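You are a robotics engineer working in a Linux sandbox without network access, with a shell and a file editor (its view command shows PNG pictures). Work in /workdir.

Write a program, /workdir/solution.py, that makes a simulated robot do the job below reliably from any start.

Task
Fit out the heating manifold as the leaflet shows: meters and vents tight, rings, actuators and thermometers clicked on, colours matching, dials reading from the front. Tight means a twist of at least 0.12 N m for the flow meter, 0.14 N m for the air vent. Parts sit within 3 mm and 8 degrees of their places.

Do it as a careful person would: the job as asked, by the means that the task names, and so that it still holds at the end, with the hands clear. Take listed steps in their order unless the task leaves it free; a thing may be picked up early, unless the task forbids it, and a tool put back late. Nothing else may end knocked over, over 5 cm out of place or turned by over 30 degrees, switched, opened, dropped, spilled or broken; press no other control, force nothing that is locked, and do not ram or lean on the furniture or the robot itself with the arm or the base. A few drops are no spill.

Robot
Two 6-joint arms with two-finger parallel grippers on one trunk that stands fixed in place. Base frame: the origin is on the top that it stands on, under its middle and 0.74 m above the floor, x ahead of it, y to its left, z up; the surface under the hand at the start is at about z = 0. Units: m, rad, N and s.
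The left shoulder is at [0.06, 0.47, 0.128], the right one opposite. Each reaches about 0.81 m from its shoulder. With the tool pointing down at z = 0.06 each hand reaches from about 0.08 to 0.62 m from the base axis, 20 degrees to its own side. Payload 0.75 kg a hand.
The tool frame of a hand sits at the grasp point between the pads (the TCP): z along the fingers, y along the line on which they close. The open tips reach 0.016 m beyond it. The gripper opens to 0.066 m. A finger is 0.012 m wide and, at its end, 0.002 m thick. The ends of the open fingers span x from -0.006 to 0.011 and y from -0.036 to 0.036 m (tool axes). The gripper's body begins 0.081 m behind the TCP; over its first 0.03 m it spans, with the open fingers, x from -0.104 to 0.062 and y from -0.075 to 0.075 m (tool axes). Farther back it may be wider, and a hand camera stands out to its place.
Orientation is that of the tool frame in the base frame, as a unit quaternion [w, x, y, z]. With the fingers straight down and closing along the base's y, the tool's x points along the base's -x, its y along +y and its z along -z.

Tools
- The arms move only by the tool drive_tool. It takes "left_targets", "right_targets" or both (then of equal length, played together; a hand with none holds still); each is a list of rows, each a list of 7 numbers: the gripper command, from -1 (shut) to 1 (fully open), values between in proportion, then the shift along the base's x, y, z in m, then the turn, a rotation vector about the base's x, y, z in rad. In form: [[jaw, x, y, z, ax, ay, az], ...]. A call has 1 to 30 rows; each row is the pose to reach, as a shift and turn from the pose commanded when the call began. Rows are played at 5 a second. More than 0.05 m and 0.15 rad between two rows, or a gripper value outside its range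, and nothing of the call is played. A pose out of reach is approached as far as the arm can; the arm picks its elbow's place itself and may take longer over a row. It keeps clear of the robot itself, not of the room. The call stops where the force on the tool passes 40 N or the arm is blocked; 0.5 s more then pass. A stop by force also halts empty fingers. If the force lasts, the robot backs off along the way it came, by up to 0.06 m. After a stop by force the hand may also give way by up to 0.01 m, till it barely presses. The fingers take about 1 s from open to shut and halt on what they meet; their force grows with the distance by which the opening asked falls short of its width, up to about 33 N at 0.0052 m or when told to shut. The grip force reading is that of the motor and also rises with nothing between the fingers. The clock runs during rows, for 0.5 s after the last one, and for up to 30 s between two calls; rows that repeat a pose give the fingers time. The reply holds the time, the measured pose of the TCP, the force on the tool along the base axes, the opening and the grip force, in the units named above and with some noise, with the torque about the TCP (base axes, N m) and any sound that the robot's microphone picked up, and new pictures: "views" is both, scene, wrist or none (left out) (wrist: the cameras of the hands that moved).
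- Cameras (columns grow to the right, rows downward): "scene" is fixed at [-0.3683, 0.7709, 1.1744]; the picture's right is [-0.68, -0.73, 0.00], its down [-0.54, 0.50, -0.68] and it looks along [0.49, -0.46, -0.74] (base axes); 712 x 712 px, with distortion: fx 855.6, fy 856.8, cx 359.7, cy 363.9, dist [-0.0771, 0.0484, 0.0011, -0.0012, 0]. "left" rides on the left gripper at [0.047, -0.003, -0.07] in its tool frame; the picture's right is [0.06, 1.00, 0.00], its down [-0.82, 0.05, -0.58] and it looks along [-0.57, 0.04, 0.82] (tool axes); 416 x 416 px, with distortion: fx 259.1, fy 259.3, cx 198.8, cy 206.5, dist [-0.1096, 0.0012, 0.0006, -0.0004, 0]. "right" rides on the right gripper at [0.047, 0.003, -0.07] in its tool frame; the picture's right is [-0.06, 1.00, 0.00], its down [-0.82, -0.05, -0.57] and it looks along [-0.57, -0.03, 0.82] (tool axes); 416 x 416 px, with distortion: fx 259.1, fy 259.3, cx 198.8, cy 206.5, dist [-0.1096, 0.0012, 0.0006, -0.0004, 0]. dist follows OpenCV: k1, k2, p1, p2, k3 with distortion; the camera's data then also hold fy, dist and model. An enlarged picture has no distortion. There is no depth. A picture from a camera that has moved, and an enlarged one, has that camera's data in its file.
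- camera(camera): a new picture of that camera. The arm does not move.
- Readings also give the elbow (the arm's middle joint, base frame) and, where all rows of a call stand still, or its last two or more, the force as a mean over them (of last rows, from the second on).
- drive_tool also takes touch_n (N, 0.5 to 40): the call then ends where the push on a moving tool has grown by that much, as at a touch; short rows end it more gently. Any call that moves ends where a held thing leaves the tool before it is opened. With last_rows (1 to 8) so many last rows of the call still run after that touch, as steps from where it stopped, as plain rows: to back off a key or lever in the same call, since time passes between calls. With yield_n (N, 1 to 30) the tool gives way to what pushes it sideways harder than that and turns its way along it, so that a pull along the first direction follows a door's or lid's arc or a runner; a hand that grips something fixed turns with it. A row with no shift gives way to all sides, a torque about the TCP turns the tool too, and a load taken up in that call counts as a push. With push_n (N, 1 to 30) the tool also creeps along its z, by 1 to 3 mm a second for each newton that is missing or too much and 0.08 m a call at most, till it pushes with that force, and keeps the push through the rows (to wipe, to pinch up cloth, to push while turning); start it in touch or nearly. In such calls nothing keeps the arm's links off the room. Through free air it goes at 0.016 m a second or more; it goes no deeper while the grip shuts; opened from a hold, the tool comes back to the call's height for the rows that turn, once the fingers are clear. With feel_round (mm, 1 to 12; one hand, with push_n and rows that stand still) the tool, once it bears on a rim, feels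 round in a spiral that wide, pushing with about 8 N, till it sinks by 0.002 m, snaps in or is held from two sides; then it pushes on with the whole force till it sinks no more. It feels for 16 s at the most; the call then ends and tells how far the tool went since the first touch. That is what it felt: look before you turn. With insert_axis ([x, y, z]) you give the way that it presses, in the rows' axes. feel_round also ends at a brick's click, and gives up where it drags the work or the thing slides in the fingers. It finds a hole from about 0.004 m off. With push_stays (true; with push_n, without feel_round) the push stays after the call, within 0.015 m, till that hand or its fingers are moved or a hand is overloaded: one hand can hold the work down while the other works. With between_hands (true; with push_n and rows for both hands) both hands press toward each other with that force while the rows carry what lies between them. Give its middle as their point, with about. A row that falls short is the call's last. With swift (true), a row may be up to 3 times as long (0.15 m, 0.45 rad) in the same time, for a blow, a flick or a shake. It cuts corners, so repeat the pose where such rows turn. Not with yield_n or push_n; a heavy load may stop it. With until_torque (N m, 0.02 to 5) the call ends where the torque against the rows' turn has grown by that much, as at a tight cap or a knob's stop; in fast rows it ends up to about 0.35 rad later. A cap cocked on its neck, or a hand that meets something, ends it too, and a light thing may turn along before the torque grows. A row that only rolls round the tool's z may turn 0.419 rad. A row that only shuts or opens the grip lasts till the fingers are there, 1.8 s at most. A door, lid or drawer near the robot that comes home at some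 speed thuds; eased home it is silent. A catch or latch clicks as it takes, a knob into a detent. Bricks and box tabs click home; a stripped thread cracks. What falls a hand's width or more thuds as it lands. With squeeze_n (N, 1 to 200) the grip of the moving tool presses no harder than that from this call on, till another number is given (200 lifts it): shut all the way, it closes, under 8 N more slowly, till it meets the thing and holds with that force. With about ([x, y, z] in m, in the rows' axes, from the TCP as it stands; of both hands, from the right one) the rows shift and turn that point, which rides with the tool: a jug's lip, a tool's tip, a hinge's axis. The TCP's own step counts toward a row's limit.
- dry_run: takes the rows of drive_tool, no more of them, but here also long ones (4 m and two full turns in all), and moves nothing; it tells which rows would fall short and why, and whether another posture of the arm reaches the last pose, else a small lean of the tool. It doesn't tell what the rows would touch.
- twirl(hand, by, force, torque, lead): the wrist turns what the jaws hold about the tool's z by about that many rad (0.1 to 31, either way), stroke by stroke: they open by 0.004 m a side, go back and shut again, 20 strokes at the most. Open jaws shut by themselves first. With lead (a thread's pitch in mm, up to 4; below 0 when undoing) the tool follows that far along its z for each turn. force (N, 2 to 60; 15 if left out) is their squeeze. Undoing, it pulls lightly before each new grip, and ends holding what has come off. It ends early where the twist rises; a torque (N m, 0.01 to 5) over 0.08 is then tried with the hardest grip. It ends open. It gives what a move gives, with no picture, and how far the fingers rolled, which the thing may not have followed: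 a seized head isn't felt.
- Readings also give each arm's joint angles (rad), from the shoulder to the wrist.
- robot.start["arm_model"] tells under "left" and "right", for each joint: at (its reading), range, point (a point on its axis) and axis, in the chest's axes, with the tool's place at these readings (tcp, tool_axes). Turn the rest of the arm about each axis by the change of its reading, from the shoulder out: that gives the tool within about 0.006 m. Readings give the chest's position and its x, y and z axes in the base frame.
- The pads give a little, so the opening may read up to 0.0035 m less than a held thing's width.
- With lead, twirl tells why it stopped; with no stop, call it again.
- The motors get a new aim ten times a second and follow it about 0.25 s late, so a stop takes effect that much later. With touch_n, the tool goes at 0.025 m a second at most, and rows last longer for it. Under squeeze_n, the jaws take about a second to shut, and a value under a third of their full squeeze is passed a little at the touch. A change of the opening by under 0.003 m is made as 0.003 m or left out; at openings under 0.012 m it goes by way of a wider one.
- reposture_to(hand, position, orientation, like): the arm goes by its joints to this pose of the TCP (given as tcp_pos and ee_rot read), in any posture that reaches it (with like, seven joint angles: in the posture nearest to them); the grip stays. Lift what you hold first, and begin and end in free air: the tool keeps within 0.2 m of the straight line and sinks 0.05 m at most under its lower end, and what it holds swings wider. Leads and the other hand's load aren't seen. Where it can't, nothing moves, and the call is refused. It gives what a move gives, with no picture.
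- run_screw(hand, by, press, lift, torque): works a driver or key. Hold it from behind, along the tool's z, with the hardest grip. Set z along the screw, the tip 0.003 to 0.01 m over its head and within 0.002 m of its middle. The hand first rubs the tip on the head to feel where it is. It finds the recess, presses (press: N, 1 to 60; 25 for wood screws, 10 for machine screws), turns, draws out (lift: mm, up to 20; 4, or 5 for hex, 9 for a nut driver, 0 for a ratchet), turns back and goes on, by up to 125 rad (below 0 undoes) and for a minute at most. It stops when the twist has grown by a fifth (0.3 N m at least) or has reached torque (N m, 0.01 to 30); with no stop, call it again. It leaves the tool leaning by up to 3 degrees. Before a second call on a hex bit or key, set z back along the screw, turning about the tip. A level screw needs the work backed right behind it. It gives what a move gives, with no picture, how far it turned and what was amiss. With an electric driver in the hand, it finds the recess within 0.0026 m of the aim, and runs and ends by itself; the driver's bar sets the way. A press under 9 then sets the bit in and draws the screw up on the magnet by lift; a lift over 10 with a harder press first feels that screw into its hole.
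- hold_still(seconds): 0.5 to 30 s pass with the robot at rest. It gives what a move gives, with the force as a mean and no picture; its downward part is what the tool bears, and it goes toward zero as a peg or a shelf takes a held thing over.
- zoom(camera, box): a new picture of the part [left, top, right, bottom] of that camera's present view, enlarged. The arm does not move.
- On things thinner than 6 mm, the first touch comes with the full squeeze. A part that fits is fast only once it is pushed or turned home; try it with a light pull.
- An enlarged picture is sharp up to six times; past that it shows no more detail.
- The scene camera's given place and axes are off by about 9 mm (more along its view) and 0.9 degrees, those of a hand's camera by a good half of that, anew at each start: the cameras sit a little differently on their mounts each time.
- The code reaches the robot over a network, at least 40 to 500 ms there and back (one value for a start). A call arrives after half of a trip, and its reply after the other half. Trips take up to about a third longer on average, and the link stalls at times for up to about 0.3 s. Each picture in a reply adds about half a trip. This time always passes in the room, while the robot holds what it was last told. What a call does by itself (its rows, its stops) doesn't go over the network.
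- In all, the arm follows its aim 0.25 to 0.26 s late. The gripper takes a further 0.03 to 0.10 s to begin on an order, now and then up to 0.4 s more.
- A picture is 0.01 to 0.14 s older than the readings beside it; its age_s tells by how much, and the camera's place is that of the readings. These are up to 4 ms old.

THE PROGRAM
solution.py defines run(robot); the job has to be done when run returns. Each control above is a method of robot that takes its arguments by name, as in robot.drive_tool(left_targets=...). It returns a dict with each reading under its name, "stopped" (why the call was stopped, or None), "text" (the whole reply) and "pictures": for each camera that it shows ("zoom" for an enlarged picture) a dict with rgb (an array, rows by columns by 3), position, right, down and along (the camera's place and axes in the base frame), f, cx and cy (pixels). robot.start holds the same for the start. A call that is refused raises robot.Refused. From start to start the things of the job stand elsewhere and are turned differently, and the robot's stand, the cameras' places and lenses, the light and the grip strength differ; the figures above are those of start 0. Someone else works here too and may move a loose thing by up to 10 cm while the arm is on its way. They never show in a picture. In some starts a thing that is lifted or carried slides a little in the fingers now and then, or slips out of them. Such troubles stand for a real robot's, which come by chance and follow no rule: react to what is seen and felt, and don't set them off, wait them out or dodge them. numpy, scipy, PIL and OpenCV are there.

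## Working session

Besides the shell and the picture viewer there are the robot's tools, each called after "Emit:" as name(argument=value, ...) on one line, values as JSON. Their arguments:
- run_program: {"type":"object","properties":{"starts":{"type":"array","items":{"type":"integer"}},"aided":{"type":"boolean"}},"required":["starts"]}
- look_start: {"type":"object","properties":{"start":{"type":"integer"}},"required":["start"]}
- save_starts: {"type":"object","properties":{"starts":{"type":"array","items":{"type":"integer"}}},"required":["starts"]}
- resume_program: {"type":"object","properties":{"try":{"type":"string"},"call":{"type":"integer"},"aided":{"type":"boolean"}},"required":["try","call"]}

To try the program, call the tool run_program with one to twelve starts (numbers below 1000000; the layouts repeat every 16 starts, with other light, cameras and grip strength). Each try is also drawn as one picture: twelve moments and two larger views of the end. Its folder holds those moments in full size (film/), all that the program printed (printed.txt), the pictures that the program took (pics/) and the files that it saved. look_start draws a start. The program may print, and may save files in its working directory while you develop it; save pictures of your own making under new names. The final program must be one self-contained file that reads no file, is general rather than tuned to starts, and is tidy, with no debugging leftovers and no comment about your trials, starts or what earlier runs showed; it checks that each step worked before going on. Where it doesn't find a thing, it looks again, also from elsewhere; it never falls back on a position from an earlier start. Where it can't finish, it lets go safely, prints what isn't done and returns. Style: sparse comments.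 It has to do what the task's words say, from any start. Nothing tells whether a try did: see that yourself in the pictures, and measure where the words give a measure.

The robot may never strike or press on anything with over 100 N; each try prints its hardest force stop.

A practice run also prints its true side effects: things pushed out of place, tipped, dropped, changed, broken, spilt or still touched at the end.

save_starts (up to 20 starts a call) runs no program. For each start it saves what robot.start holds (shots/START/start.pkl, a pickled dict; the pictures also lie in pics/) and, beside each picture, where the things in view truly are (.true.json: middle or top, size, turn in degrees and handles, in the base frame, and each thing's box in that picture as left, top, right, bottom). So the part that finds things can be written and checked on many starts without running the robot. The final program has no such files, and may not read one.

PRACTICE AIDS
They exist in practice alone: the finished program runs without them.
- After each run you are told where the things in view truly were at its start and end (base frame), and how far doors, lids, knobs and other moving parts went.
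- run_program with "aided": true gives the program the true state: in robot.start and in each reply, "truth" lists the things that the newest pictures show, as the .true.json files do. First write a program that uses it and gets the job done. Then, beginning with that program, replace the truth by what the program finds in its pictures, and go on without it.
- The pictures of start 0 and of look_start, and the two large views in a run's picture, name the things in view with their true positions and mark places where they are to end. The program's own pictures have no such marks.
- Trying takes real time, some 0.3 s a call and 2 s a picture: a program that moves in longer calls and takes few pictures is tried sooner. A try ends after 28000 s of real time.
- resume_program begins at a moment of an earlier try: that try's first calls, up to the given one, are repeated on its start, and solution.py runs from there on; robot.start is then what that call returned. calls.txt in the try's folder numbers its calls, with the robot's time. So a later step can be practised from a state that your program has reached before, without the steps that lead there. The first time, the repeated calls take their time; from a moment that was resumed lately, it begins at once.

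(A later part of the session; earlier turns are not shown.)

```bash
cd /workdir; for s in 1009 1025 1041 1057 1073 1089 1105 1121; do echo == $s; sed -n '/NEAREST/,$p' runs/037_start$s/log.txt | grep -E "choose|permits|shut|hold|PRINT|settle|found|lose|search" | sed -E 's/ q \[[^]]*\]//; s/(left|right) hand would fall short//' | cut -c1-130 | head -$([ $s = 1121 ] && echo 40 || echo 14); done; grep -h -m1 searched runs/037*/log.txt | tr '\n' ' '
```

```text
== 1009
[67 149s]    permits True cramp -362.6 R [139.4  22.4  19.5] yaw 105 tilt 0 every row is in reach
[68 149s]    permits True cramp 7.1 L [185.1 435.5  18.7] yaw 0 tilt 11 every row is in reach
[68 149s] choose lock collar@[176.3 435.5  -0.7] tilt 0 L [185.1 435.5  18.7] yaw 0 tilt 11
[71 154s]    permits True cramp 5.2 L [186.8 436.2  18.8] yaw 0 tilt 11 every row is in reach
[72 156s]    settle 0.8 of 2.0 in 0
[73 157s]    settle 0.4 of 1.1 in 0
[74 158s]    shut 23.5
[78 163s]    hold ['175/0.75', '175/0.74'] change [ 0.4  0.1 -0.1  0.   0.  -0. ] slant 11.4 w 23.5 
[79 165s]    settle 0.6 of 1.5 in 0
[85 171s] cpu {'way': 1, 'refine': 4, 'find_furniture': 9, 'route': 1, 'sight': 3, 'guesses': 10, 'survey': 14, 'lookout': 2, 'att
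== 1025
[84 200s]    permits True cramp -368.4 R [160.   62.5  19.5] yaw 90 tilt 0 every row is in reach
[85 200s]    permits True cramp 6.9 L [197.  475.7  18.8] yaw 0 tilt 11 every row is in reach
[85 200s] choose lock collar@[188.2 475.7  -0.7] tilt 0 L [197.  475.7  18.8] yaw 0 tilt 11
[89 210s]    permits True cramp 5.5 L [198.2 476.8  18.4] yaw 0 tilt 11 every row is in reach
[90 212s]    settle 1.3 of 2.0 in 0
[91 213s]    settle 0.3 of 1.1 in 0
[92 214s]    shut 23.5
[94 216s]    permits True cramp -368.4 R [160.   62.5  19.5] yaw 90 tilt 0 every row is in reach
[96 221s]    hold ['162/0.59', '180/0.64'] change [ 0.2  0.1 -0.2  0.  -0.   0. ] slant 11.4 w 23.5 
[97 223s]    settle 0.8 of 1.5 in 0
[104 229s] cpu {'way': 1, 'refine': 6, 'find_furniture': 23, 'route': 1, 'sight': 3, 'guesses': 10, 'survey': 13, 'lookout': 2, 'a
== 1041
[120 262s]    permits True cramp -361.0 R [141.8  61.8  19.5] yaw 45 tilt 0 every row is in reach
[121 262s]    permits False cramp 6.5 L [197.9 472.6  18.7] yaw 0 tilt 11 : row 14 (row 14: the arm would meet the robot's body; s
[122 262s]    permits False cramp 4.0 L [200.7 475.7  17.8] yaw 15 tilt 26 : row 12, 13, 14 (row 12: the arm would meet the robot'
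[123 262s]    permits True cramp -3.0 L [198.2 477.9  19.5] yaw 210 tilt 50 : row 9, 10, 11, 12, 13, 14 (row 9: joint 6 at its end
[124 262s]    permits True cramp 0.8 L [196.7 477.   20.5] yaw 210 tilt 40 : row 9, 10, 11, 12, 13, 14 (row 9: joint 6 at its end 
[125 262s]    permits False cramp 11.0 L [197.6 470.3  18.7] yaw 345 tilt 11 : row 12, 13, 14 (row 12: the arm would meet the robo
[126 262s]    permits False cramp 13.2 L [197.6 474.9  18.7] yaw 15 tilt 11 : row 12, 13, 14 (row 12: the arm would meet the robot
[126 262s] choose lock collar@[189.1 472.6  -0.8] tilt 0 L [196.7 477.   20.5] yaw 210 tilt 40
[132 276s]    permits False cramp 1.9 L [196.  474.5  20.6] yaw 210 tilt 40 : row 10, 11, 12, 13, 14 (row 10: the arm would meet t
[133 276s]    permits True cramp -361.0 R [141.8  61.8  19.5] yaw 45 tilt 0 every row is in reach
[134 276s]    permits False cramp 7.5 L [197.2 470.1  18.8] yaw 0 tilt 11 : row 14 (row 14: the arm would meet the robot's body; s
[135 276s]    permits False cramp 5.1 L [200.  473.2  17.8] yaw 15 tilt 26 : row 12, 13, 14 (row 12: the arm would meet the robot'
[136 276s]    permits False cramp -1.8 L [197.6 475.4  19.6] yaw 210 tilt 50 : row 11, 12, 13, 14 (row 11: the arm would meet the 
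[137 276s]    permits False cramp 1.9 L [196.  474.5  20.6] yaw 210 tilt 40 : row 10, 11, 12, 13, 14 (row 10: the arm would meet t
== 1057
[63 137s]    permits True cramp -355.9 R [140.   22.5  19.5] yaw 90 tilt 0 every row is in reach
[64 137s]    permits True cramp 6.1 L [181.5 450.   18.7] yaw 0 tilt 11 every row is in reach
[64 137s] choose lock collar@[172.7 450.   -0.8] tilt 0 L [181.5 450.   18.7] yaw 0 tilt 11
[67 142s]    permits True cramp 4.9 L [182.8 449.9  18.7] yaw 0 tilt 11 every row is in reach
[68 144s]    settle 0.6 of 2.0 in 0
[69 145s]    settle 0.3 of 1.1 in 0
[70 146s]    shut 23.6
[73 151s]    hold ['169/0.66', '175/0.66'] change [-0.1  0.  -0.3 -0.  -0.   0. ] slant 11.6 w 23.6 
[74 154s]    settle 0.5 of 1.5 in 0
[81 160s] cpu {'way': 1, 'refine': 4, 'find_furniture': 6, 'route': 0, 'sight': 3, 'guesses': 10, 'survey': 16, 'lookout': 1, 'att
== 1073
[105 229s]    permits True cramp -360.9 R [159.4  42.4  19.5] yaw 105 tilt 0 every row is in reach
[106 229s]    permits False cramp 6.9 L [217.8 456.9  18.8] yaw 0 tilt 11 : row 14 (row 14: the arm would meet the robot's body; s
[107 229s]    permits False cramp 4.5 L [220.6 460.   17.8] yaw 15 tilt 26 : row 12, 13, 14 (row 12: the arm would meet the robot'
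[108 229s]    permits True cramp -2.4 L [218.2 462.2  19.6] yaw 210 tilt 50 : row 9, 10, 11, 12, 13, 14 (row 9: joint 6 at its end
[109 229s]    permits False cramp 1.4 L [220.6 453.8  17.8] yaw 345 tilt 26 : row 13, 14 (row 13: the arm would meet the robot's b
[110 229s]    permits True cramp 1.3 L [216.6 461.3  20.5] yaw 210 tilt 40 : row 9, 10, 11, 12, 13, 14 (row 9: joint 6 at its end 
[111 229s]    permits False cramp 10.6 L [217.5 454.6  18.8] yaw 345 tilt 11 : row 12, 13, 14 (row 12: the arm would meet the robo
[112 229s]    permits False cramp 8.6 L [219.4 450.9  17.8] yaw 330 tilt 26 : row 12, 13, 14 (row 12: the arm would meet the robot
[113 229s]    permits False cramp 13.6 L [217.5 459.2  18.8] yaw 15 tilt 11 : row 12, 13, 14 (row 12: the arm would meet the robot
[113 229s] choose lock collar@[209.  456.9  -0.7] tilt 0 L [216.6 461.3  20.5] yaw 210 tilt 40
[120 248s]    permits False cramp 2.3 L [215.8 460.1  20.6] yaw 210 tilt 40 : row 10, 11, 12, 13, 14 (row 10: the arm would meet t
[121 248s]    permits True cramp -360.9 R [159.4  42.4  19.5] yaw 105 tilt 0 every row is in reach
[122 248s]    permits False cramp 7.9 L [217.  455.7  18.8] yaw 0 tilt 11 : row 13, 14 (row 13: the arm would meet the robot's bod
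[123 248s]    permits False cramp -2.3 L [222.  459.4  16. ] yaw 15 tilt 40 : row 13, 14 (row 13: the arm would meet the robot's b
== 1089
[108 227s]    permits True cramp -389.2 R [140.   64.6  19.5] yaw 90 tilt 11 every row is in reach
[109 227s]    permits True cramp -354.5 R [142.2  61.3  19.5] yaw 30 tilt 0 every row is in reach
[110 227s]    permits True cramp 6.9 L [195.2 473.1  18.7] yaw 0 tilt 11 every row is in reach
[110 227s] choose lock collar@[186.3 473.1  -0.7] tilt 0 L [195.2 473.1  18.7] yaw 0 tilt 11
[113 232s]    permits True cramp 5.7 L [196.4 472.7  18.7] yaw 0 tilt 11 every row is in reach
[114 234s]    settle 0.5 of 2.0 in 0
[115 236s]    settle 0.4 of 1.1 in 0
[116 236s]    shut 23.5
[118 238s]    permits True cramp -389.2 R [140.   64.6  19.5] yaw 90 tilt 11 every row is in reach
[119 238s]    permits True cramp -354.5 R [142.2  61.3  19.5] yaw 30 tilt 0 every row is in reach
[122 243s]    hold ['185/0.74', '194/0.79'] change [ 0.5  0.  -0.1 -0.   0.  -0. ] slant 11.6 w 23.5 
[125 247s]    settle 0.7 of 1.5 in 2
[132 253s] cpu {'way': 2, 'refine': 5, 'find_furniture': 10, 'route': 1, 'sight': 3, 'guesses': 13, 'survey': 19, 'lookout': 4, 'a
== 1105
[87 158s]    permits True cramp -361.4 R [139.4  22.4  19.5] yaw 105 tilt 0 every row is in reach
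[88 158s]    permits False cramp 7.0 L [196.  435.9  18.8] yaw 0 tilt 11 : row 14 (row 14: the arm would meet the robot's body; sh
[89 158s]    permits False cramp 4.5 L [198.8 439.   17.8] yaw 15 tilt 26 : row 12, 13, 14 (row 12: the arm would meet the robot's
[90 158s]    permits True cramp -2.4 L [196.3 441.2  19.6] yaw 210 tilt 50 : row 9, 10, 11, 12, 13, 14 (row 9: joint 6 at its end 
[91 158s]    permits True cramp 1.4 L [194.8 440.3  20.5] yaw 210 tilt 40 : row 9, 10, 11, 12, 13, 14 (row 9: joint 6 at its end (
[92 158s]    permits False cramp 10.9 L [195.7 433.6  18.8] yaw 345 tilt 11 : row 12, 13, 14 (row 12: the arm would meet the robot
[93 158s]    permits False cramp 13.7 L [195.7 438.2  18.8] yaw 15 tilt 11 : row 12, 13, 14 (row 12: the arm would meet the robot'
[93 158s] choose lock collar@[187.2 435.9  -0.7] tilt 0 L [194.8 440.3  20.5] yaw 210 tilt 40
[99 171s]    permits False cramp 3.4 L [192.9 439.2  20.6] yaw 210 tilt 40 : row 10, 11, 12, 13, 14 (row 10: the arm would meet th
[100 171s]    permits True cramp -361.4 R [139.4  22.4  19.5] yaw 105 tilt 0 every row is in reach
[101 171s]    permits False cramp 9.0 L [194.1 434.8  18.9] yaw 0 tilt 11 : row 14 (row 14: the arm would meet the robot's body; s
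[102 171s]    permits False cramp 6.6 L [196.9 437.9  17.9] yaw 15 tilt 26 : row 12, 13, 14 (row 12: the arm would meet the robot'
[103 171s]    permits True cramp 3.2 L [196.9 431.7  17.9] yaw 345 tilt 26 every row is in reach
[104 171s]    permits False cramp 12.4 L [193.8 432.5  18.9] yaw 345 tilt 11 : row 14 (row 14: the arm would meet the robot's body
== 1121
[90 202s]    permits True cramp -339.1 R [142.5  60.   19.5] yaw 0 tilt 0 every row is in reach
[91 202s]    permits False cramp 7.5 L [193.7 481.4  18.7] yaw 0 tilt 11 : row 14 (row 14: the arm would meet the robot's body; sh
[92 202s]    permits False cramp 5.1 L [196.5 484.5  17.7] yaw 15 tilt 26 : row 12, 13, 14 (row 12: the arm would meet the robot's
[93 202s]    permits True cramp -1.9 L [194.  486.7  19.5] yaw 210 tilt 50 : row 9, 10, 11, 12, 13, 14 (row 9: joint 6 at its end 
[94 202s]    permits True cramp 1.8 L [192.5 485.8  20.5] yaw 210 tilt 40 : row 9, 10, 11, 12, 13, 14 (row 9: joint 6 at its end (
[95 202s]    permits False cramp 11.9 L [193.4 479.1  18.7] yaw 345 tilt 11 : row 12, 13, 14 (row 12: the arm would meet the robot
[96 202s]    permits False cramp 14.2 L [193.4 483.6  18.7] yaw 15 tilt 11 : row 12, 13, 14 (row 12: the arm would meet the robot'
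[96 202s] choose lock collar@[184.9 481.4  -0.8] tilt 0 L [192.5 485.8  20.5] yaw 210 tilt 40
[102 217s]    permits False cramp 2.7 L [191.8 484.6  20.6] yaw 210 tilt 40 : row 10, 11, 12, 13, 14 (row 10: the arm would meet t
[103 217s]    permits True cramp -339.1 R [142.5  60.   19.5] yaw 0 tilt 0 every row is in reach
[104 217s]    permits False cramp 8.3 L [193.  480.2  18.8] yaw 0 tilt 11 : row 14 (row 14: the arm would meet the robot's body; s
[105 217s]    permits False cramp 5.9 L [195.8 483.3  17.9] yaw 15 tilt 26 : row 12, 13, 14 (row 12: the arm would meet the robot'
[106 217s]    permits False cramp -1.0 L [193.4 485.5  19.6] yaw 210 tilt 50 : row 11, 12, 13, 14 (row 11: the arm would meet the 
[107 217s]    permits True cramp 3.0 L [195.8 477.1  17.9] yaw 345 tilt 26 every row is in reach
[108 217s]    permits False cramp 2.7 L [191.8 484.6  20.6] yaw 210 tilt 40 : row 10, 11, 12, 13, 14 (row 10: the arm would meet t
[109 217s]    permits False cramp 12.2 L [192.7 478.   18.8] yaw 345 tilt 11 : row 14 (row 14: the arm would meet the robot's body
[109 217s] choose lock collar@[184.2 480.2  -0.6] tilt 0 L [195.8 477.1  17.9] yaw 345 tilt 26
[111 227s]    lose lock collar@[184.2 480.2  -0.6] tilt 0
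[111 227s] PRINT Trying again after: the lock collar is not where it was seen
[114 232s] search [('lock collar', 1)]
[116 237s]    found lock collar@[206.2 409.1  -0.8] tilt 0 view 116 range 0.25
[116 237s] searched, missing []
[116 237s] PRINT Trying again after: no lock collar can be taken
[119 242s] PRINT Trying again after: no lock collar can be taken
[122 245s] PRINT Trying again after: no lock collar can be taken
[125 248s] PRINT Trying again after: no lock collar can be taken
[128 252s] PRINT Trying again after: no lock collar can be taken
[131 255s] PRINT Trying again after: no lock collar can be taken
[134 258s] PRINT Trying again after: no lock collar can be taken
[137 262s] PRINT Trying again after: no lock collar can be taken
[140 265s] PRINT Trying again after: no lock collar can be taken
[143 269s] PRINT Trying again after: no lock collar can be taken
[146 272s] cpu {'way': 2, 'refine': 4, 'find_furniture': 9, 'route': 1, 'sight': 3, 'guesses': 11, 'survey': 15, 'lookout': 3, 'at
[66 149s] searched, missing [] [83 200s] searched, missing [] [119 262s] searched, missing [] [62 137s] searched, missing [] [104 229s] searched, missing [] [107 227s] searched, missing [] [86 158s] searched, missing [] [89 202s] searched, missing [] 
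```

```bash
cd /workdir; ls; wc -l src/*; ls exp dev runs | head -150
```

```text
build.py
dev
exp
old
pics
runs
shots
solution.py
src
start0
v
   256 src/a_geom.py
   232 src/b_fit.py
   145 src/c_models.py
   382 src/d_arm.py
   351 src/e_world.py
   275 src/f_plan.py
   460 src/g_job.py
  2101 total
dev:
a2.py
a3.py
a4.py
a5.py
aims.py
ba0.pkl
c1.py
c2.py
cam0.py
camposes13.pkl
camposes15.pkl
camposes8.pkl
cases.py
common.py
d1.py
d2.py
data.py
devutil.py
dials.pkl
dr.py
engine0.py
fitgen.py
fitgen2.py
fitman.py
fitman2.py
furn.pkl
h1.py
h2.py
h3.py
h4.py
h5.py
h6.py
harness.py
hdr0.py
i1.py
j1.py
j2.py
j3.py
k1.py
k10.py
k11.py
k2.py
k3.py
k4.py
k5.py
k6.py
k7.py
k8.py
k9.py
lc.py
lg
m1.py
m2.py
m3.py
man1.py
manposes.pkl
manq.pkl
p1.py
p2.py
p3.py
p4.py
p5.py
pics.py
plot.py
r1.py
s1.py
sheet.py
show.py
sub.py
t1.py
t10.py
t11.py
t12.py
t13.py
t14.py
t15.py
t16.py
t17.py
t18.py
t2.py
t3.py
t4.py
t5.py
t6.py
t7.py
t8.py
t9.py
tones.pkl
u1.py
u2.py
u3.py
u4.py
u5.py
u6.py
u7.py
u8.py
u9.py

exp:
all.py
all2.py
drop.py
e1.py
e10.py
e11.py
e12.py
e2.py
e3.py
e4.py
e5.py
e6.py
e7.py
e8.py
e9.py
f1.py
f2.py
foot.py
g1.py
h1.py
h2.py
lib1.py
p1.py
p2.py
r1.py

runs:
002_start13
003_start13
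004_start13
005_start13
005_start15
005_start8
006_start0
007_start0
008_start0
009_start0
010_start0
011_start0
012_start0
013_start0
014_start0
015_start0
016_start0
017_start0
018_start0
019_start0
020_start1
020_start11
020_start14
```

```bash
cd /workdir; cat src/g_job.py
```

```text
# ---------------------------------------------------------------- the job

# Yaw of the hand against its arm, tilt, and distance of the pictures by which an arm is calibrated.
STUDIES = [(0, 0, 0.34), (0.7, -0.1, 0.3), (1.3, -0.35, 0.28), (0, 0.3, 0.36), (-0.7, -0.2, 0.28),
           (-1.3, -0.35, 0.28), (0, -0.3, 0.26)]
PROOF = 30
TIGHT = 0.23
ASKEW = 0.07
# Sideways offsets of the tries at a hole.
TRIES = np.array([(0, 0), (0, 0), (1.5, 0), (-1.2, 0.9), (0.5, -1.4), (0.5, 1.4), (-1.2, -0.9)]) * MM


class Job:
    def __init__(self, robot):
        self.robot = robot
        self.arms = [Arm(robot, name) for name in ("left", "right")]
        self.active = None
        self.world = World()
        self.trying = []

    def run(self):
        try:
            self.prepare()
        except (Mishap, self.robot.Refused) as trouble:
            print("Nothing is fitted:", trouble)
            return
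        for site in self.world.sites * 2:
            if not site.done and (site.under is None or site.under.done):
                self.fit(site)
            if all(other.done for other in self.world.sites if other.kind is site.kind):
                self.world.things = [thing for thing in self.world.things if thing.kind is not site.kind or thing.site]
        self.finish()

    def finish(self):
        self.attempt(self.park, self.active) or self.attempt(self.park, self.active)
        for site in self.world.sites:
            if not site.done:
                print("Not done:", site.name)

    def attempt(self, step, *arguments):
        """Whether a step went well; if not, the hand draws back and the pose that it was trying is shunned."""
        self.trying = []
        try:
            step(*arguments)
            return True
        except (Mishap, self.robot.Refused) as trouble:
            print("Trying again after:", trouble)
        self.world.shunned += self.trying
        try:
            self.recover(self.active)
        except (Mishap, self.robot.Refused) as trouble:
            print("Could not draw back:", trouble)
        return False

    def recover(self, arm):
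        arm.bear(arm.pose)
        if arm.held and not self.grips(arm, arm.held.kind):
            arm.held.pose = arm.pose * arm.hold
            self.world.lose(arm.held)
            arm.held = None
        if not arm.held and arm.jaw < -0.99 and arm.width > 0.004:
            arm.grip(arm.width + PLAY)
        arm.follow([arm.pose.moved(EZ * np.clip(0.17 - arm.pose.p[2], 0.005, 0.05))], 0.01)
        arm.anchor()

    # ---- getting about and looking

    def travel(self, arm, goal, opening=None):
        if self.active not in (None, arm):
            self.park(self.active)
        self.active = arm
        arm.follow(route(self.world, arm, goal, max(arm.width, opening or 0)), jaw=opening)

    def rest_pose(self, arm, azimuth=0.85):
        azimuth *= np.sign(arm.shoulder[1])
        return hand_pose(arm.shoulder * (1, 1, 0) + rot(EZ * azimuth) @ (0.27, 0, 0.25), azimuth)

    def park(self, arm):
        self.travel(arm, self.rest_pose(arm))

    def look(self, arm, site=None):
        view = arm.look()
        if arm.held:
            arm.held.pose = arm.pose * arm.hold
        arm.sight(view, self.world.bodies() + arm.fingers(), [0], focus=site and site.pose.p + EZ * 0.015)
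        if arm.held:
            self.check_hold(arm, view)
        self.world.survey(view, arm.fingers())
        return view

    def prepare(self):
        world = self.world
        for arm in self.arms:
            arm.anchor()
            azimuth = heading(arm.pose.p - arm.shoulder) * np.sign(arm.shoulder[1])
            arm.follow([self.rest_pose(arm, azimuth), self.rest_pose(arm)], jaw=OPEN)
        self.find_furniture()
        views = [(view, arm.fingers(arm.true_pose(view.q))) for arm in self.arms[::-1] for view in self.study(arm)]
        world.robot = [(TRUNK, Pose(np.mean([arm.shoulder - arm.chain.shoulder for arm in self.arms], 0) * (1, 1, 0)))]
        world.robot += [(ARM_BASE, Pose(arm.shoulder * (1, 1, 0))) for arm in self.arms]
        world.lay_out(world.read_labels([view for view, _ in views]))
        for view, hand in views * (world.easel_proof <= PROOF):
            world.find_easel(view, hand)
        for view, hand in views:
            world.easel = world.refit(view, hand, 1, 0.007)
            world.survey(view, hand)
        self.search(KINDS)

    def find_furniture(self):
        """Tries the scene camera with the arms in various places, then the hands' cameras."""
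        world = self.world
        for azimuth in (1.5, 0.2, 0.85):
            world.find_furniture(View(self.robot.camera(camera="scene")["pictures"]["scene"]), 0.012)
            if world.easel_proof > PROOF:
                break
            for arm in self.arms:
                arm.follow([self.rest_pose(arm, azimuth)])
        for arm in self.arms:
            if world.manifold is None:
                arm.follow([self.rest_pose(arm, -0.95).moved(EZ * 0.05)])
                world.find_furniture(arm.look(), 0.05)
                arm.follow([self.rest_pose(arm)])
        if world.manifold is None:
            raise Mishap("the manifold was not found")

    def study(self, arm):
        """Calibrates an arm by pictures of its fingers and of the manifold."""
        world, room = self.world, Room(self.world)
        for aside in (0.06, 0.0, 0.12):
            target = world.manifold([-0.02, aside * np.sign(arm.shoulder[1]), 0.04])
            views = []
            arm.forget()
            for turn, tilt, distance in STUDIES:
                pose = hand_pose(target, heading(target - arm.shoulder) + turn, tilt)
                pose.p -= pose.R @ arm.mount([0, -0.25 * distance, distance])
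                pose.p[2] = max(pose.p[2], 0.18)
                margin = 0.03 if views else 0.07
                while norm((pose.p - arm.shoulder)[:2]) > 0.28 and not (
                        arm.reaches(pose, 0.02) and room.shares(pose(hand_skin(OPEN)), margin).min() > 0.99):
                    pose.p -= 0.01 * unit((pose.p - arm.shoulder) * (1, 1, 0))
                self.travel(arm, pose, OPEN)
                view = arm.look()
                if len(views) < 2:
                    arm.sight(view, arm.fingers(Pose()), [0, 1], on_hand=True)
                if arm.sight(view, world.furniture() + arm.fingers(), [0]):
                    views.append(view)
            if len(views) >= 5:
                for view in views:
                    view.pose = arm.camera_model(view.q)[0]
                return views
        raise Mishap(f"the {arm.name} hand's camera does not make out the manifold")

    def search(self, kinds, looks=36):
        """Looks from one place after another until no thing of these kinds is missing."""
        world = self.world
        grid = np.stack(np.meshgrid(np.arange(-0.05, 0.66, 0.025), np.arange(-0.85, 0.9, 0.025), 0), -1).reshape(-1, 3)
        points = np.array([p + EZ * (level + 0.012) for p in grid for level in world.levels(p)])
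        weights = np.exp(-np.sum(((points - world.manifold.p) / (0.3, 0.55, 1)) ** 2, 1))
        if any(kind.stem and world.missing(kind) for kind in kinds):
            weights[np.isclose(points[:, 2], TRAY_TOP + 0.012)] *= 12
        for lost in [lost for kind in kinds if world.missing(kind) for lost in world.lost[kind]]:
            distances = np.linalg.norm((points - lost)[:, :2], axis=1)
            weights += 20 * np.exp(-(distances / 0.11) ** 2) + np.exp(-(distances / 0.3) ** 2)
        for _ in range(looks):
            if not any(world.missing(kind) for kind in kinds):
                return
            arm, tool, left = lookout(world, self.arms, self.active, points, weights)
            weights *= left
            if self.attempt(self.travel, arm, tool, OPEN):
                self.look(arm)

    # ---- one part

    def fit(self, site):
        site.mishaps, self.world.shunned, self.world.letdowns = 0, [], []
        for _ in range(40):
            step = self.deliver if self.active.held else self.fasten if site.thing else self.fetch
            site.mishaps += not self.attempt(step, site)
            if site.done or site.mishaps > 11:
                break
        for _ in range(3):
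            if self.active.held:
                self.attempt(self.deliver, site, True)

    def grips(self, arm, kind):
        return arm.jaw < -0.99 and -0.005 < arm.width - kind.width < 0.003

    def hover(self, tool, thing):
        top, up = thing.pose(thing.kind.corners)[:, 2].max(), EZ - tool.R[2, 1] * tool.R[:, 1]
        return tool.moved(up / up[2] * max(top + 0.014 - tool(hand_skin(0))[:, 2].min(), 0.025))

    def give_up(self, thing):
        self.world.letdowns.append(thing)
        if thing in self.world.things:
            self.world.lose(thing)

    def choose(self, site):
        """The thing to take next for a site, with the arm and its grasp."""
        things = self.world.loose(site.kind)
        things.sort(key=lambda thing: (not thing.upright, norm(thing.middle - site.pose.p)))
        plans, options = [Plan(self.world, self.arms, thing, site) for thing in things], []
        for direct, plan in itertools.product((True, False), plans):
            options.append((*plan.best(plan.thing, plan.onto_site if direct else plan.onto_table), plan.thing))
            if cheapest(options)[0] < (DETOUR if direct else 2 * DETOUR):
                break
        if cheapest(options)[0] == np.inf:
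            for thing in things:
                self.give_up(thing)
            site.mishaps += 0 if things else 5
            raise Mishap(f"no {site.kind.name} can be taken")
        return cheapest(options)[1:]

    def fetch(self, site):
        world, kind = self.world, site.kind
        if world.missing(kind):
            self.search([kind], 4 if world.loose(kind) else 36)
        for thing in world.loose(kind):
            if thing.upright and norm((thing.pose.p - site.pose.p)[:2]) < 0.003 and thing.pose.p[2] < kind.entered + 0.002:
                site.thing, thing.site = thing, site
                return
        arm, grasp, thing = self.choose(site)
        before, thing.range, self.trying = thing.pose, np.inf, [grasp]
        above, wide = self.hover(grasp, thing), kind.width + 2 * PLAY
        self.travel(arm, above, wide if Room(world, thing).cost(arm, above, wide) < np.inf else kind.width + PLAY)
        self.look(arm)
        if thing not in world.present:
            self.give_up(thing)
            raise Mishap(f"the {kind.name} is not where it was seen")
        change = thing.pose.minus(before)
        if norm(change[:3]) > 0.01 or norm(change[3:]) > 0.3:
            return
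        grasp = Pose(thing.pose.p, rot(swing(before.axis, thing.pose.axis)) @ before.R) * before.inv() * grasp
        if Room(world, thing).cost(arm, grasp, kind.width + PLAY) == np.inf or not arm.permits(grasp, kind.width + PLAY):
            return
        arm.follow([self.hover(grasp, thing).moved(-0.008 * EZ), grasp.moved(0.006 * EZ)], 0.015, jaw=kind.width + PLAY)
        arm.settle(grasp.moved(0.005 * EZ), 0.002)
        self.close_on(arm, kind, grasp, 0.004)
        arm.held, arm.hold, thing.held, self.trying = thing, arm.pose.inv() * thing.pose, True, []
        arm.hold.p -= EY * arm.hold(EZ * kind.grip)[1]
        arm.follow([arm.pose.moved(EZ * (kind.stem + 0.012))], 0.01)

    def close_on(self, arm, kind, grasp, speed, opening=None):
        arm.follow([grasp], speed, opening)
        if arm.settle(grasp, 0.0011) > 0.0035:
            raise Mishap(f"the hand did not get to the {kind.name}")
        arm.grip(0)
        if not self.grips(arm, kind):
            raise Mishap(f"the fingers did not close on the {kind.name}")

    def check_hold(self, arm, view):
        """Measures how the thing lies in the fingers; it may have slid."""
        thing, tool = arm.held, arm.pose
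        thing.pose = tool * arm.hold
        bodies, pivot = [thing.body] + self.world.bodies([thing]) + arm.fingers(), tool(EZ * 0.01)
        snug = Fit(view, bodies, [0], pivot, freedom([0.0015, 0.0015, 0.0002], 0, thing.pose.R), 2.5).refine()
        slid = Fit(view, bodies, [0], pivot, freedom([0.004, 0.001, 0.004], [0.02, 0.12, 0], tool.R), 2.5)
        slid.search((7, 4), 800).refine()
        differs = (slid.motion() * thing.pose).minus(snug.motion() * thing.pose)
        fit = slid if slid.count > 1.3 * snug.count and (abs(differs[2]) > 0.002 or norm(differs[3:]) > 0.05) else snug
        if fit.count < 15 or fit.share < 0.4:
            return
        thing.pose = fit.motion() * thing.pose
        if thing.kind.dial:
            self.world.read_dial(view, thing, arm.fingers())
        arm.hold = tool.inv() * thing.pose

    def deliver(self, site, set_aside=False):
        arm = self.active
        thing, kind, hold = arm.held, arm.held.kind, arm.hold
        plan = Plan(self.world, self.arms, thing, site)
        cost, tool = NOWHERE if set_aside or kind is not site.kind else plan.onto_site(arm, hold)
        direct = cost < np.inf
        if not direct:
            cost, tool = plan.onto_table(arm, hold)
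            if cost == np.inf:
                cost, tool = plan.anywhere(arm, hold)
            if cost == np.inf:
                raise Mishap(f"there is no room to set the {kind.name} down")
        goal = tool * hold
        above = Pose([*goal.p[:2], kind.rim if direct else goal.p[2]], goal.R).moved(EZ * 0.016)
        self.trying = [tool]
        self.travel(arm, above * hold.inv())
        self.look(arm, site if direct else None)
        if not self.grips(arm, kind):
            raise Mishap(f"the {kind.name} has left the fingers")
        change = arm.hold.minus(hold)
        if norm(change[:3]) > 0.005 or norm(change[3:]) > 0.12:
            return
        if direct:
            self.insert(arm, site, goal)
        else:
            self.set_down(arm, goal)

    def align(self, arm, pose, tolerance):
        """Brings the origin of the held thing to a pose just short of where it will touch."""
        tool = pose * arm.hold.inv()
        arm.follow([tool], 0.008)
        arm.settle(tool, tolerance, arm.hold.p)

    def let_go(self, arm, pose):
        thing = arm.held
        arm.bear(arm.pose)
        arm.grip(thing.kind.width + PLAY)
        thing.pose, thing.held, thing.range, arm.held = pose, False, np.inf, None
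        return thing

    def set_down(self, arm, goal):
        self.align(arm, goal.moved(EZ * 0.003), 0.0015)
        arm.follow([goal.moved(EZ * -0.001) * arm.hold.inv()], 0.003, bearing=True)
        arm.bear(goal * arm.hold.inv(), 2)
        rests = arm.pose * arm.hold
        thing = self.let_go(arm, Pose([*rests.p[:2], goal.p[2]], goal.R))
        arm.follow([self.hover(arm.pose, thing)], 0.012)
        self.look(arm)

    def insert(self, arm, site, goal):
        kind = site.kind

        def tool_at(z):
            return Pose([*(goal.p[:2] + offset), z], goal.R) * arm.hold.inv()

        def height():
            return (arm.pose * arm.hold).p[2]

        arm.sounds, first = "", max(kind.entered, kind.rim - 0.009)
        for offset in TRIES:
            self.align(arm, tool_at(kind.rim + 0.003) * arm.hold, 0.0009)
            arm.follow([tool_at(first)], 0.003, bearing=True)
            arm.bear(tool_at(first), 3)
            if height() < (kind.rim + first) / 2:
                break
            arm.bear(arm.pose)
            arm.follow([arm.pose.moved(EZ * 0.007)], 0.008)
        else:
            raise Mishap(f"the {kind.name} caught on the rim")
        if kind.entered < first:
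            arm.follow([tool_at(kind.entered)], 0.006, bearing=True)
            arm.bear(tool_at(kind.entered), 4)
            if height() > kind.entered + 0.004:
                raise Mishap(f"the {kind.name} stuck on its way")
        if kind.press and (not kind.dial or arm.held.dial_read and abs(site.askew(arm.pose * arm.hold)) < ASKEW):
            self.press(arm, (12, 22, 30))
        site.thing = self.let_go(arm, Pose([*goal.p[:2], height()], goal.R))
        site.thing.site, site.clicked = site, "snap" in arm.sounds
        self.leave(arm, site)

    def press(self, arm, forces):
        pose = arm.pose.moved(EZ * -0.002)
        for force in forces:
            if "snap" not in arm.sounds:
                arm.bear(Pose([*pose.p[:2], min(pose.p[2], arm.pose.p[2] - 0.002)], pose.R), force)

    def inspect(self, arm, site):
        """Checks that the site's thing is there, and measures how high it stands."""
        view = self.look(arm, site)
        if not self.world.check_site(view, site, arm.fingers()):
            self.world.lose(site.thing)
            self.world.survey(view, arm.fingers())
            raise Mishap(f"the {site.name} is not in its place")

    def fasten(self, site):
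        kind = site.kind
        if kind.threaded:
            self.screw(site)
        if kind.dial:
            self.turn_dial(site)
        if kind.press and not site.clicked:
            self.press_on_top(site)
            if kind.dial:
                self.turn_dial(site)
        if site.thing.pose.p[2] > kind.seat + 0.0025 and not site.clicked:
            site.thing.site = site.thing = None
            raise Mishap(f"the {site.name} stands too high")
        site.done = True

    def press_on_top(self, site):
        kind, thing = site.kind, site.thing
        room = Room(self.world, thing)
        options = []
        for arm, yaw, tilt in itertools.product(self.arms, YAWS, (0, 0.2, -0.2)):
            tool = hand_pose(thing.pose(EZ * kind.top), yaw, tilt)
            tool.p -= tool.R @ (3.6 * MM - 5 * MM * np.sign(tilt), 0, TIP)
            options.append((room.cost(arm, tool, kind.press) + 3 * abs(tilt) + (arm is not self.active), arm, tool))
        cost, arm, tool = cheapest(options)
        if cost == np.inf:
            raise Mishap(f"the {site.name} cannot be reached")
        self.trying = [tool]
        self.travel(arm, tool.moved(EZ * 0.018), kind.press)
        self.look(arm, site)
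        arm.sounds = ""
        arm.follow([tool.moved(EZ * 0.003)], 0.008)
        arm.settle(tool.moved(EZ * 0.0025), 0.0008)
        arm.follow([tool.moved(EZ * -0.001)], 0.003, bearing=True)
        self.press(arm, (15, 28, 34, 39, 44))
        site.clicked = "snap" in arm.sounds
        arm.bear(arm.pose)
        arm.follow([tool.moved(EZ * 0.02)], 0.01)
        arm.grip(kind.width + PLAY)
        self.inspect(arm, site)
        if not site.clicked and (site.mishaps < 2 or thing.pose.p[2] > kind.seat + 0.001):
            raise Mishap(f"the {site.name} did not click")

    def turner(self, site):
        """The arm that turns a site's thing best, and the ends of its stroke."""
        angles, arm = max(((rolls(self.world, arm, site), arm) for arm in self.arms),
                          key=lambda option: len(option[0]) - 20 * norm(option[1].shoulder - site.pose.p))
        if len(angles) < 3:
            raise Mishap(f"the {site.name} cannot be turned")
        return arm, angles[0], angles[-1]

    def take_hold(self, arm, site, angle):
        """Grips the thing on a site from above, after a look at it."""
        grasp = site_grasp(arm, site, angle)
        if norm((grasp.p - arm.pose.p)[:2]) > 0.004 or norm(grasp.minus(arm.pose)[3:]) > 0.3 or arm.jaw < -0.99:
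            self.travel(arm, self.hover(grasp, site.thing), site.kind.width + TURNING_PLAY)
        self.inspect(arm, site)
        self.close_on(arm, site.kind, site_grasp(arm, site, angle), 0.012, site.kind.width + TURNING_PLAY)

    def leave(self, arm, site):
        arm.follow([self.hover(arm.pose, site.thing)], 0.012)
        self.inspect(arm, site)

    def turn_dial(self, site):
        for _ in range(5):
            if site.thing.dial_read and abs(site.askew(site.thing.pose)) < ASKEW:
                return
            arm, first, last = self.turner(site)
            by = np.clip(site.askew(site.thing.pose), last - first, first - last)
            self.take_hold(arm, site, (first + last + by) / 2)
            arm.roll(by)
            arm.grip(site.kind.width + TURNING_PLAY)
            site.thing.pose, site.thing.dial_read = site.thing.pose.moved(0, -EZ * by), False
            self.leave(arm, site)
        raise Mishap(f"the {site.name} does not read from the front")

    def screw(self, site):
        arm, first, last = self.turner(site)
        idle, twists = [0.12], [0.0]
        for _ in range(int(60 / (first - last))):
            self.take_hold(arm, site, first)
            arm.bear(arm.pose.moved(EZ * -0.001), 3)
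            rolled, left = 0, (site.thing.pose.p[2] - site.kind.seat - 0.0008) / PITCH * 2 * np.pi
            while rolled < first - last - 0.2 and twists[-1] < TIGHT:
                by = 0.08 if max(twists[-2:]) > 0.07 else 0.2 if rolled > left else 0.41
                reading = arm.roll(by)
                twists.append(reading - np.median(idle))
                idle += [reading] * bool(twists[-1] < 0.07)
                rolled += by
            arm.bear(arm.pose)
            arm.grip(site.kind.width + TURNING_PLAY)
            if twists[-1] >= TIGHT:
                return self.leave(arm, site)
            arm.roll(-rolled)
        raise Mishap(f"the {site.name} does not get tight")


def run(robot):
    Job(robot).run()
```

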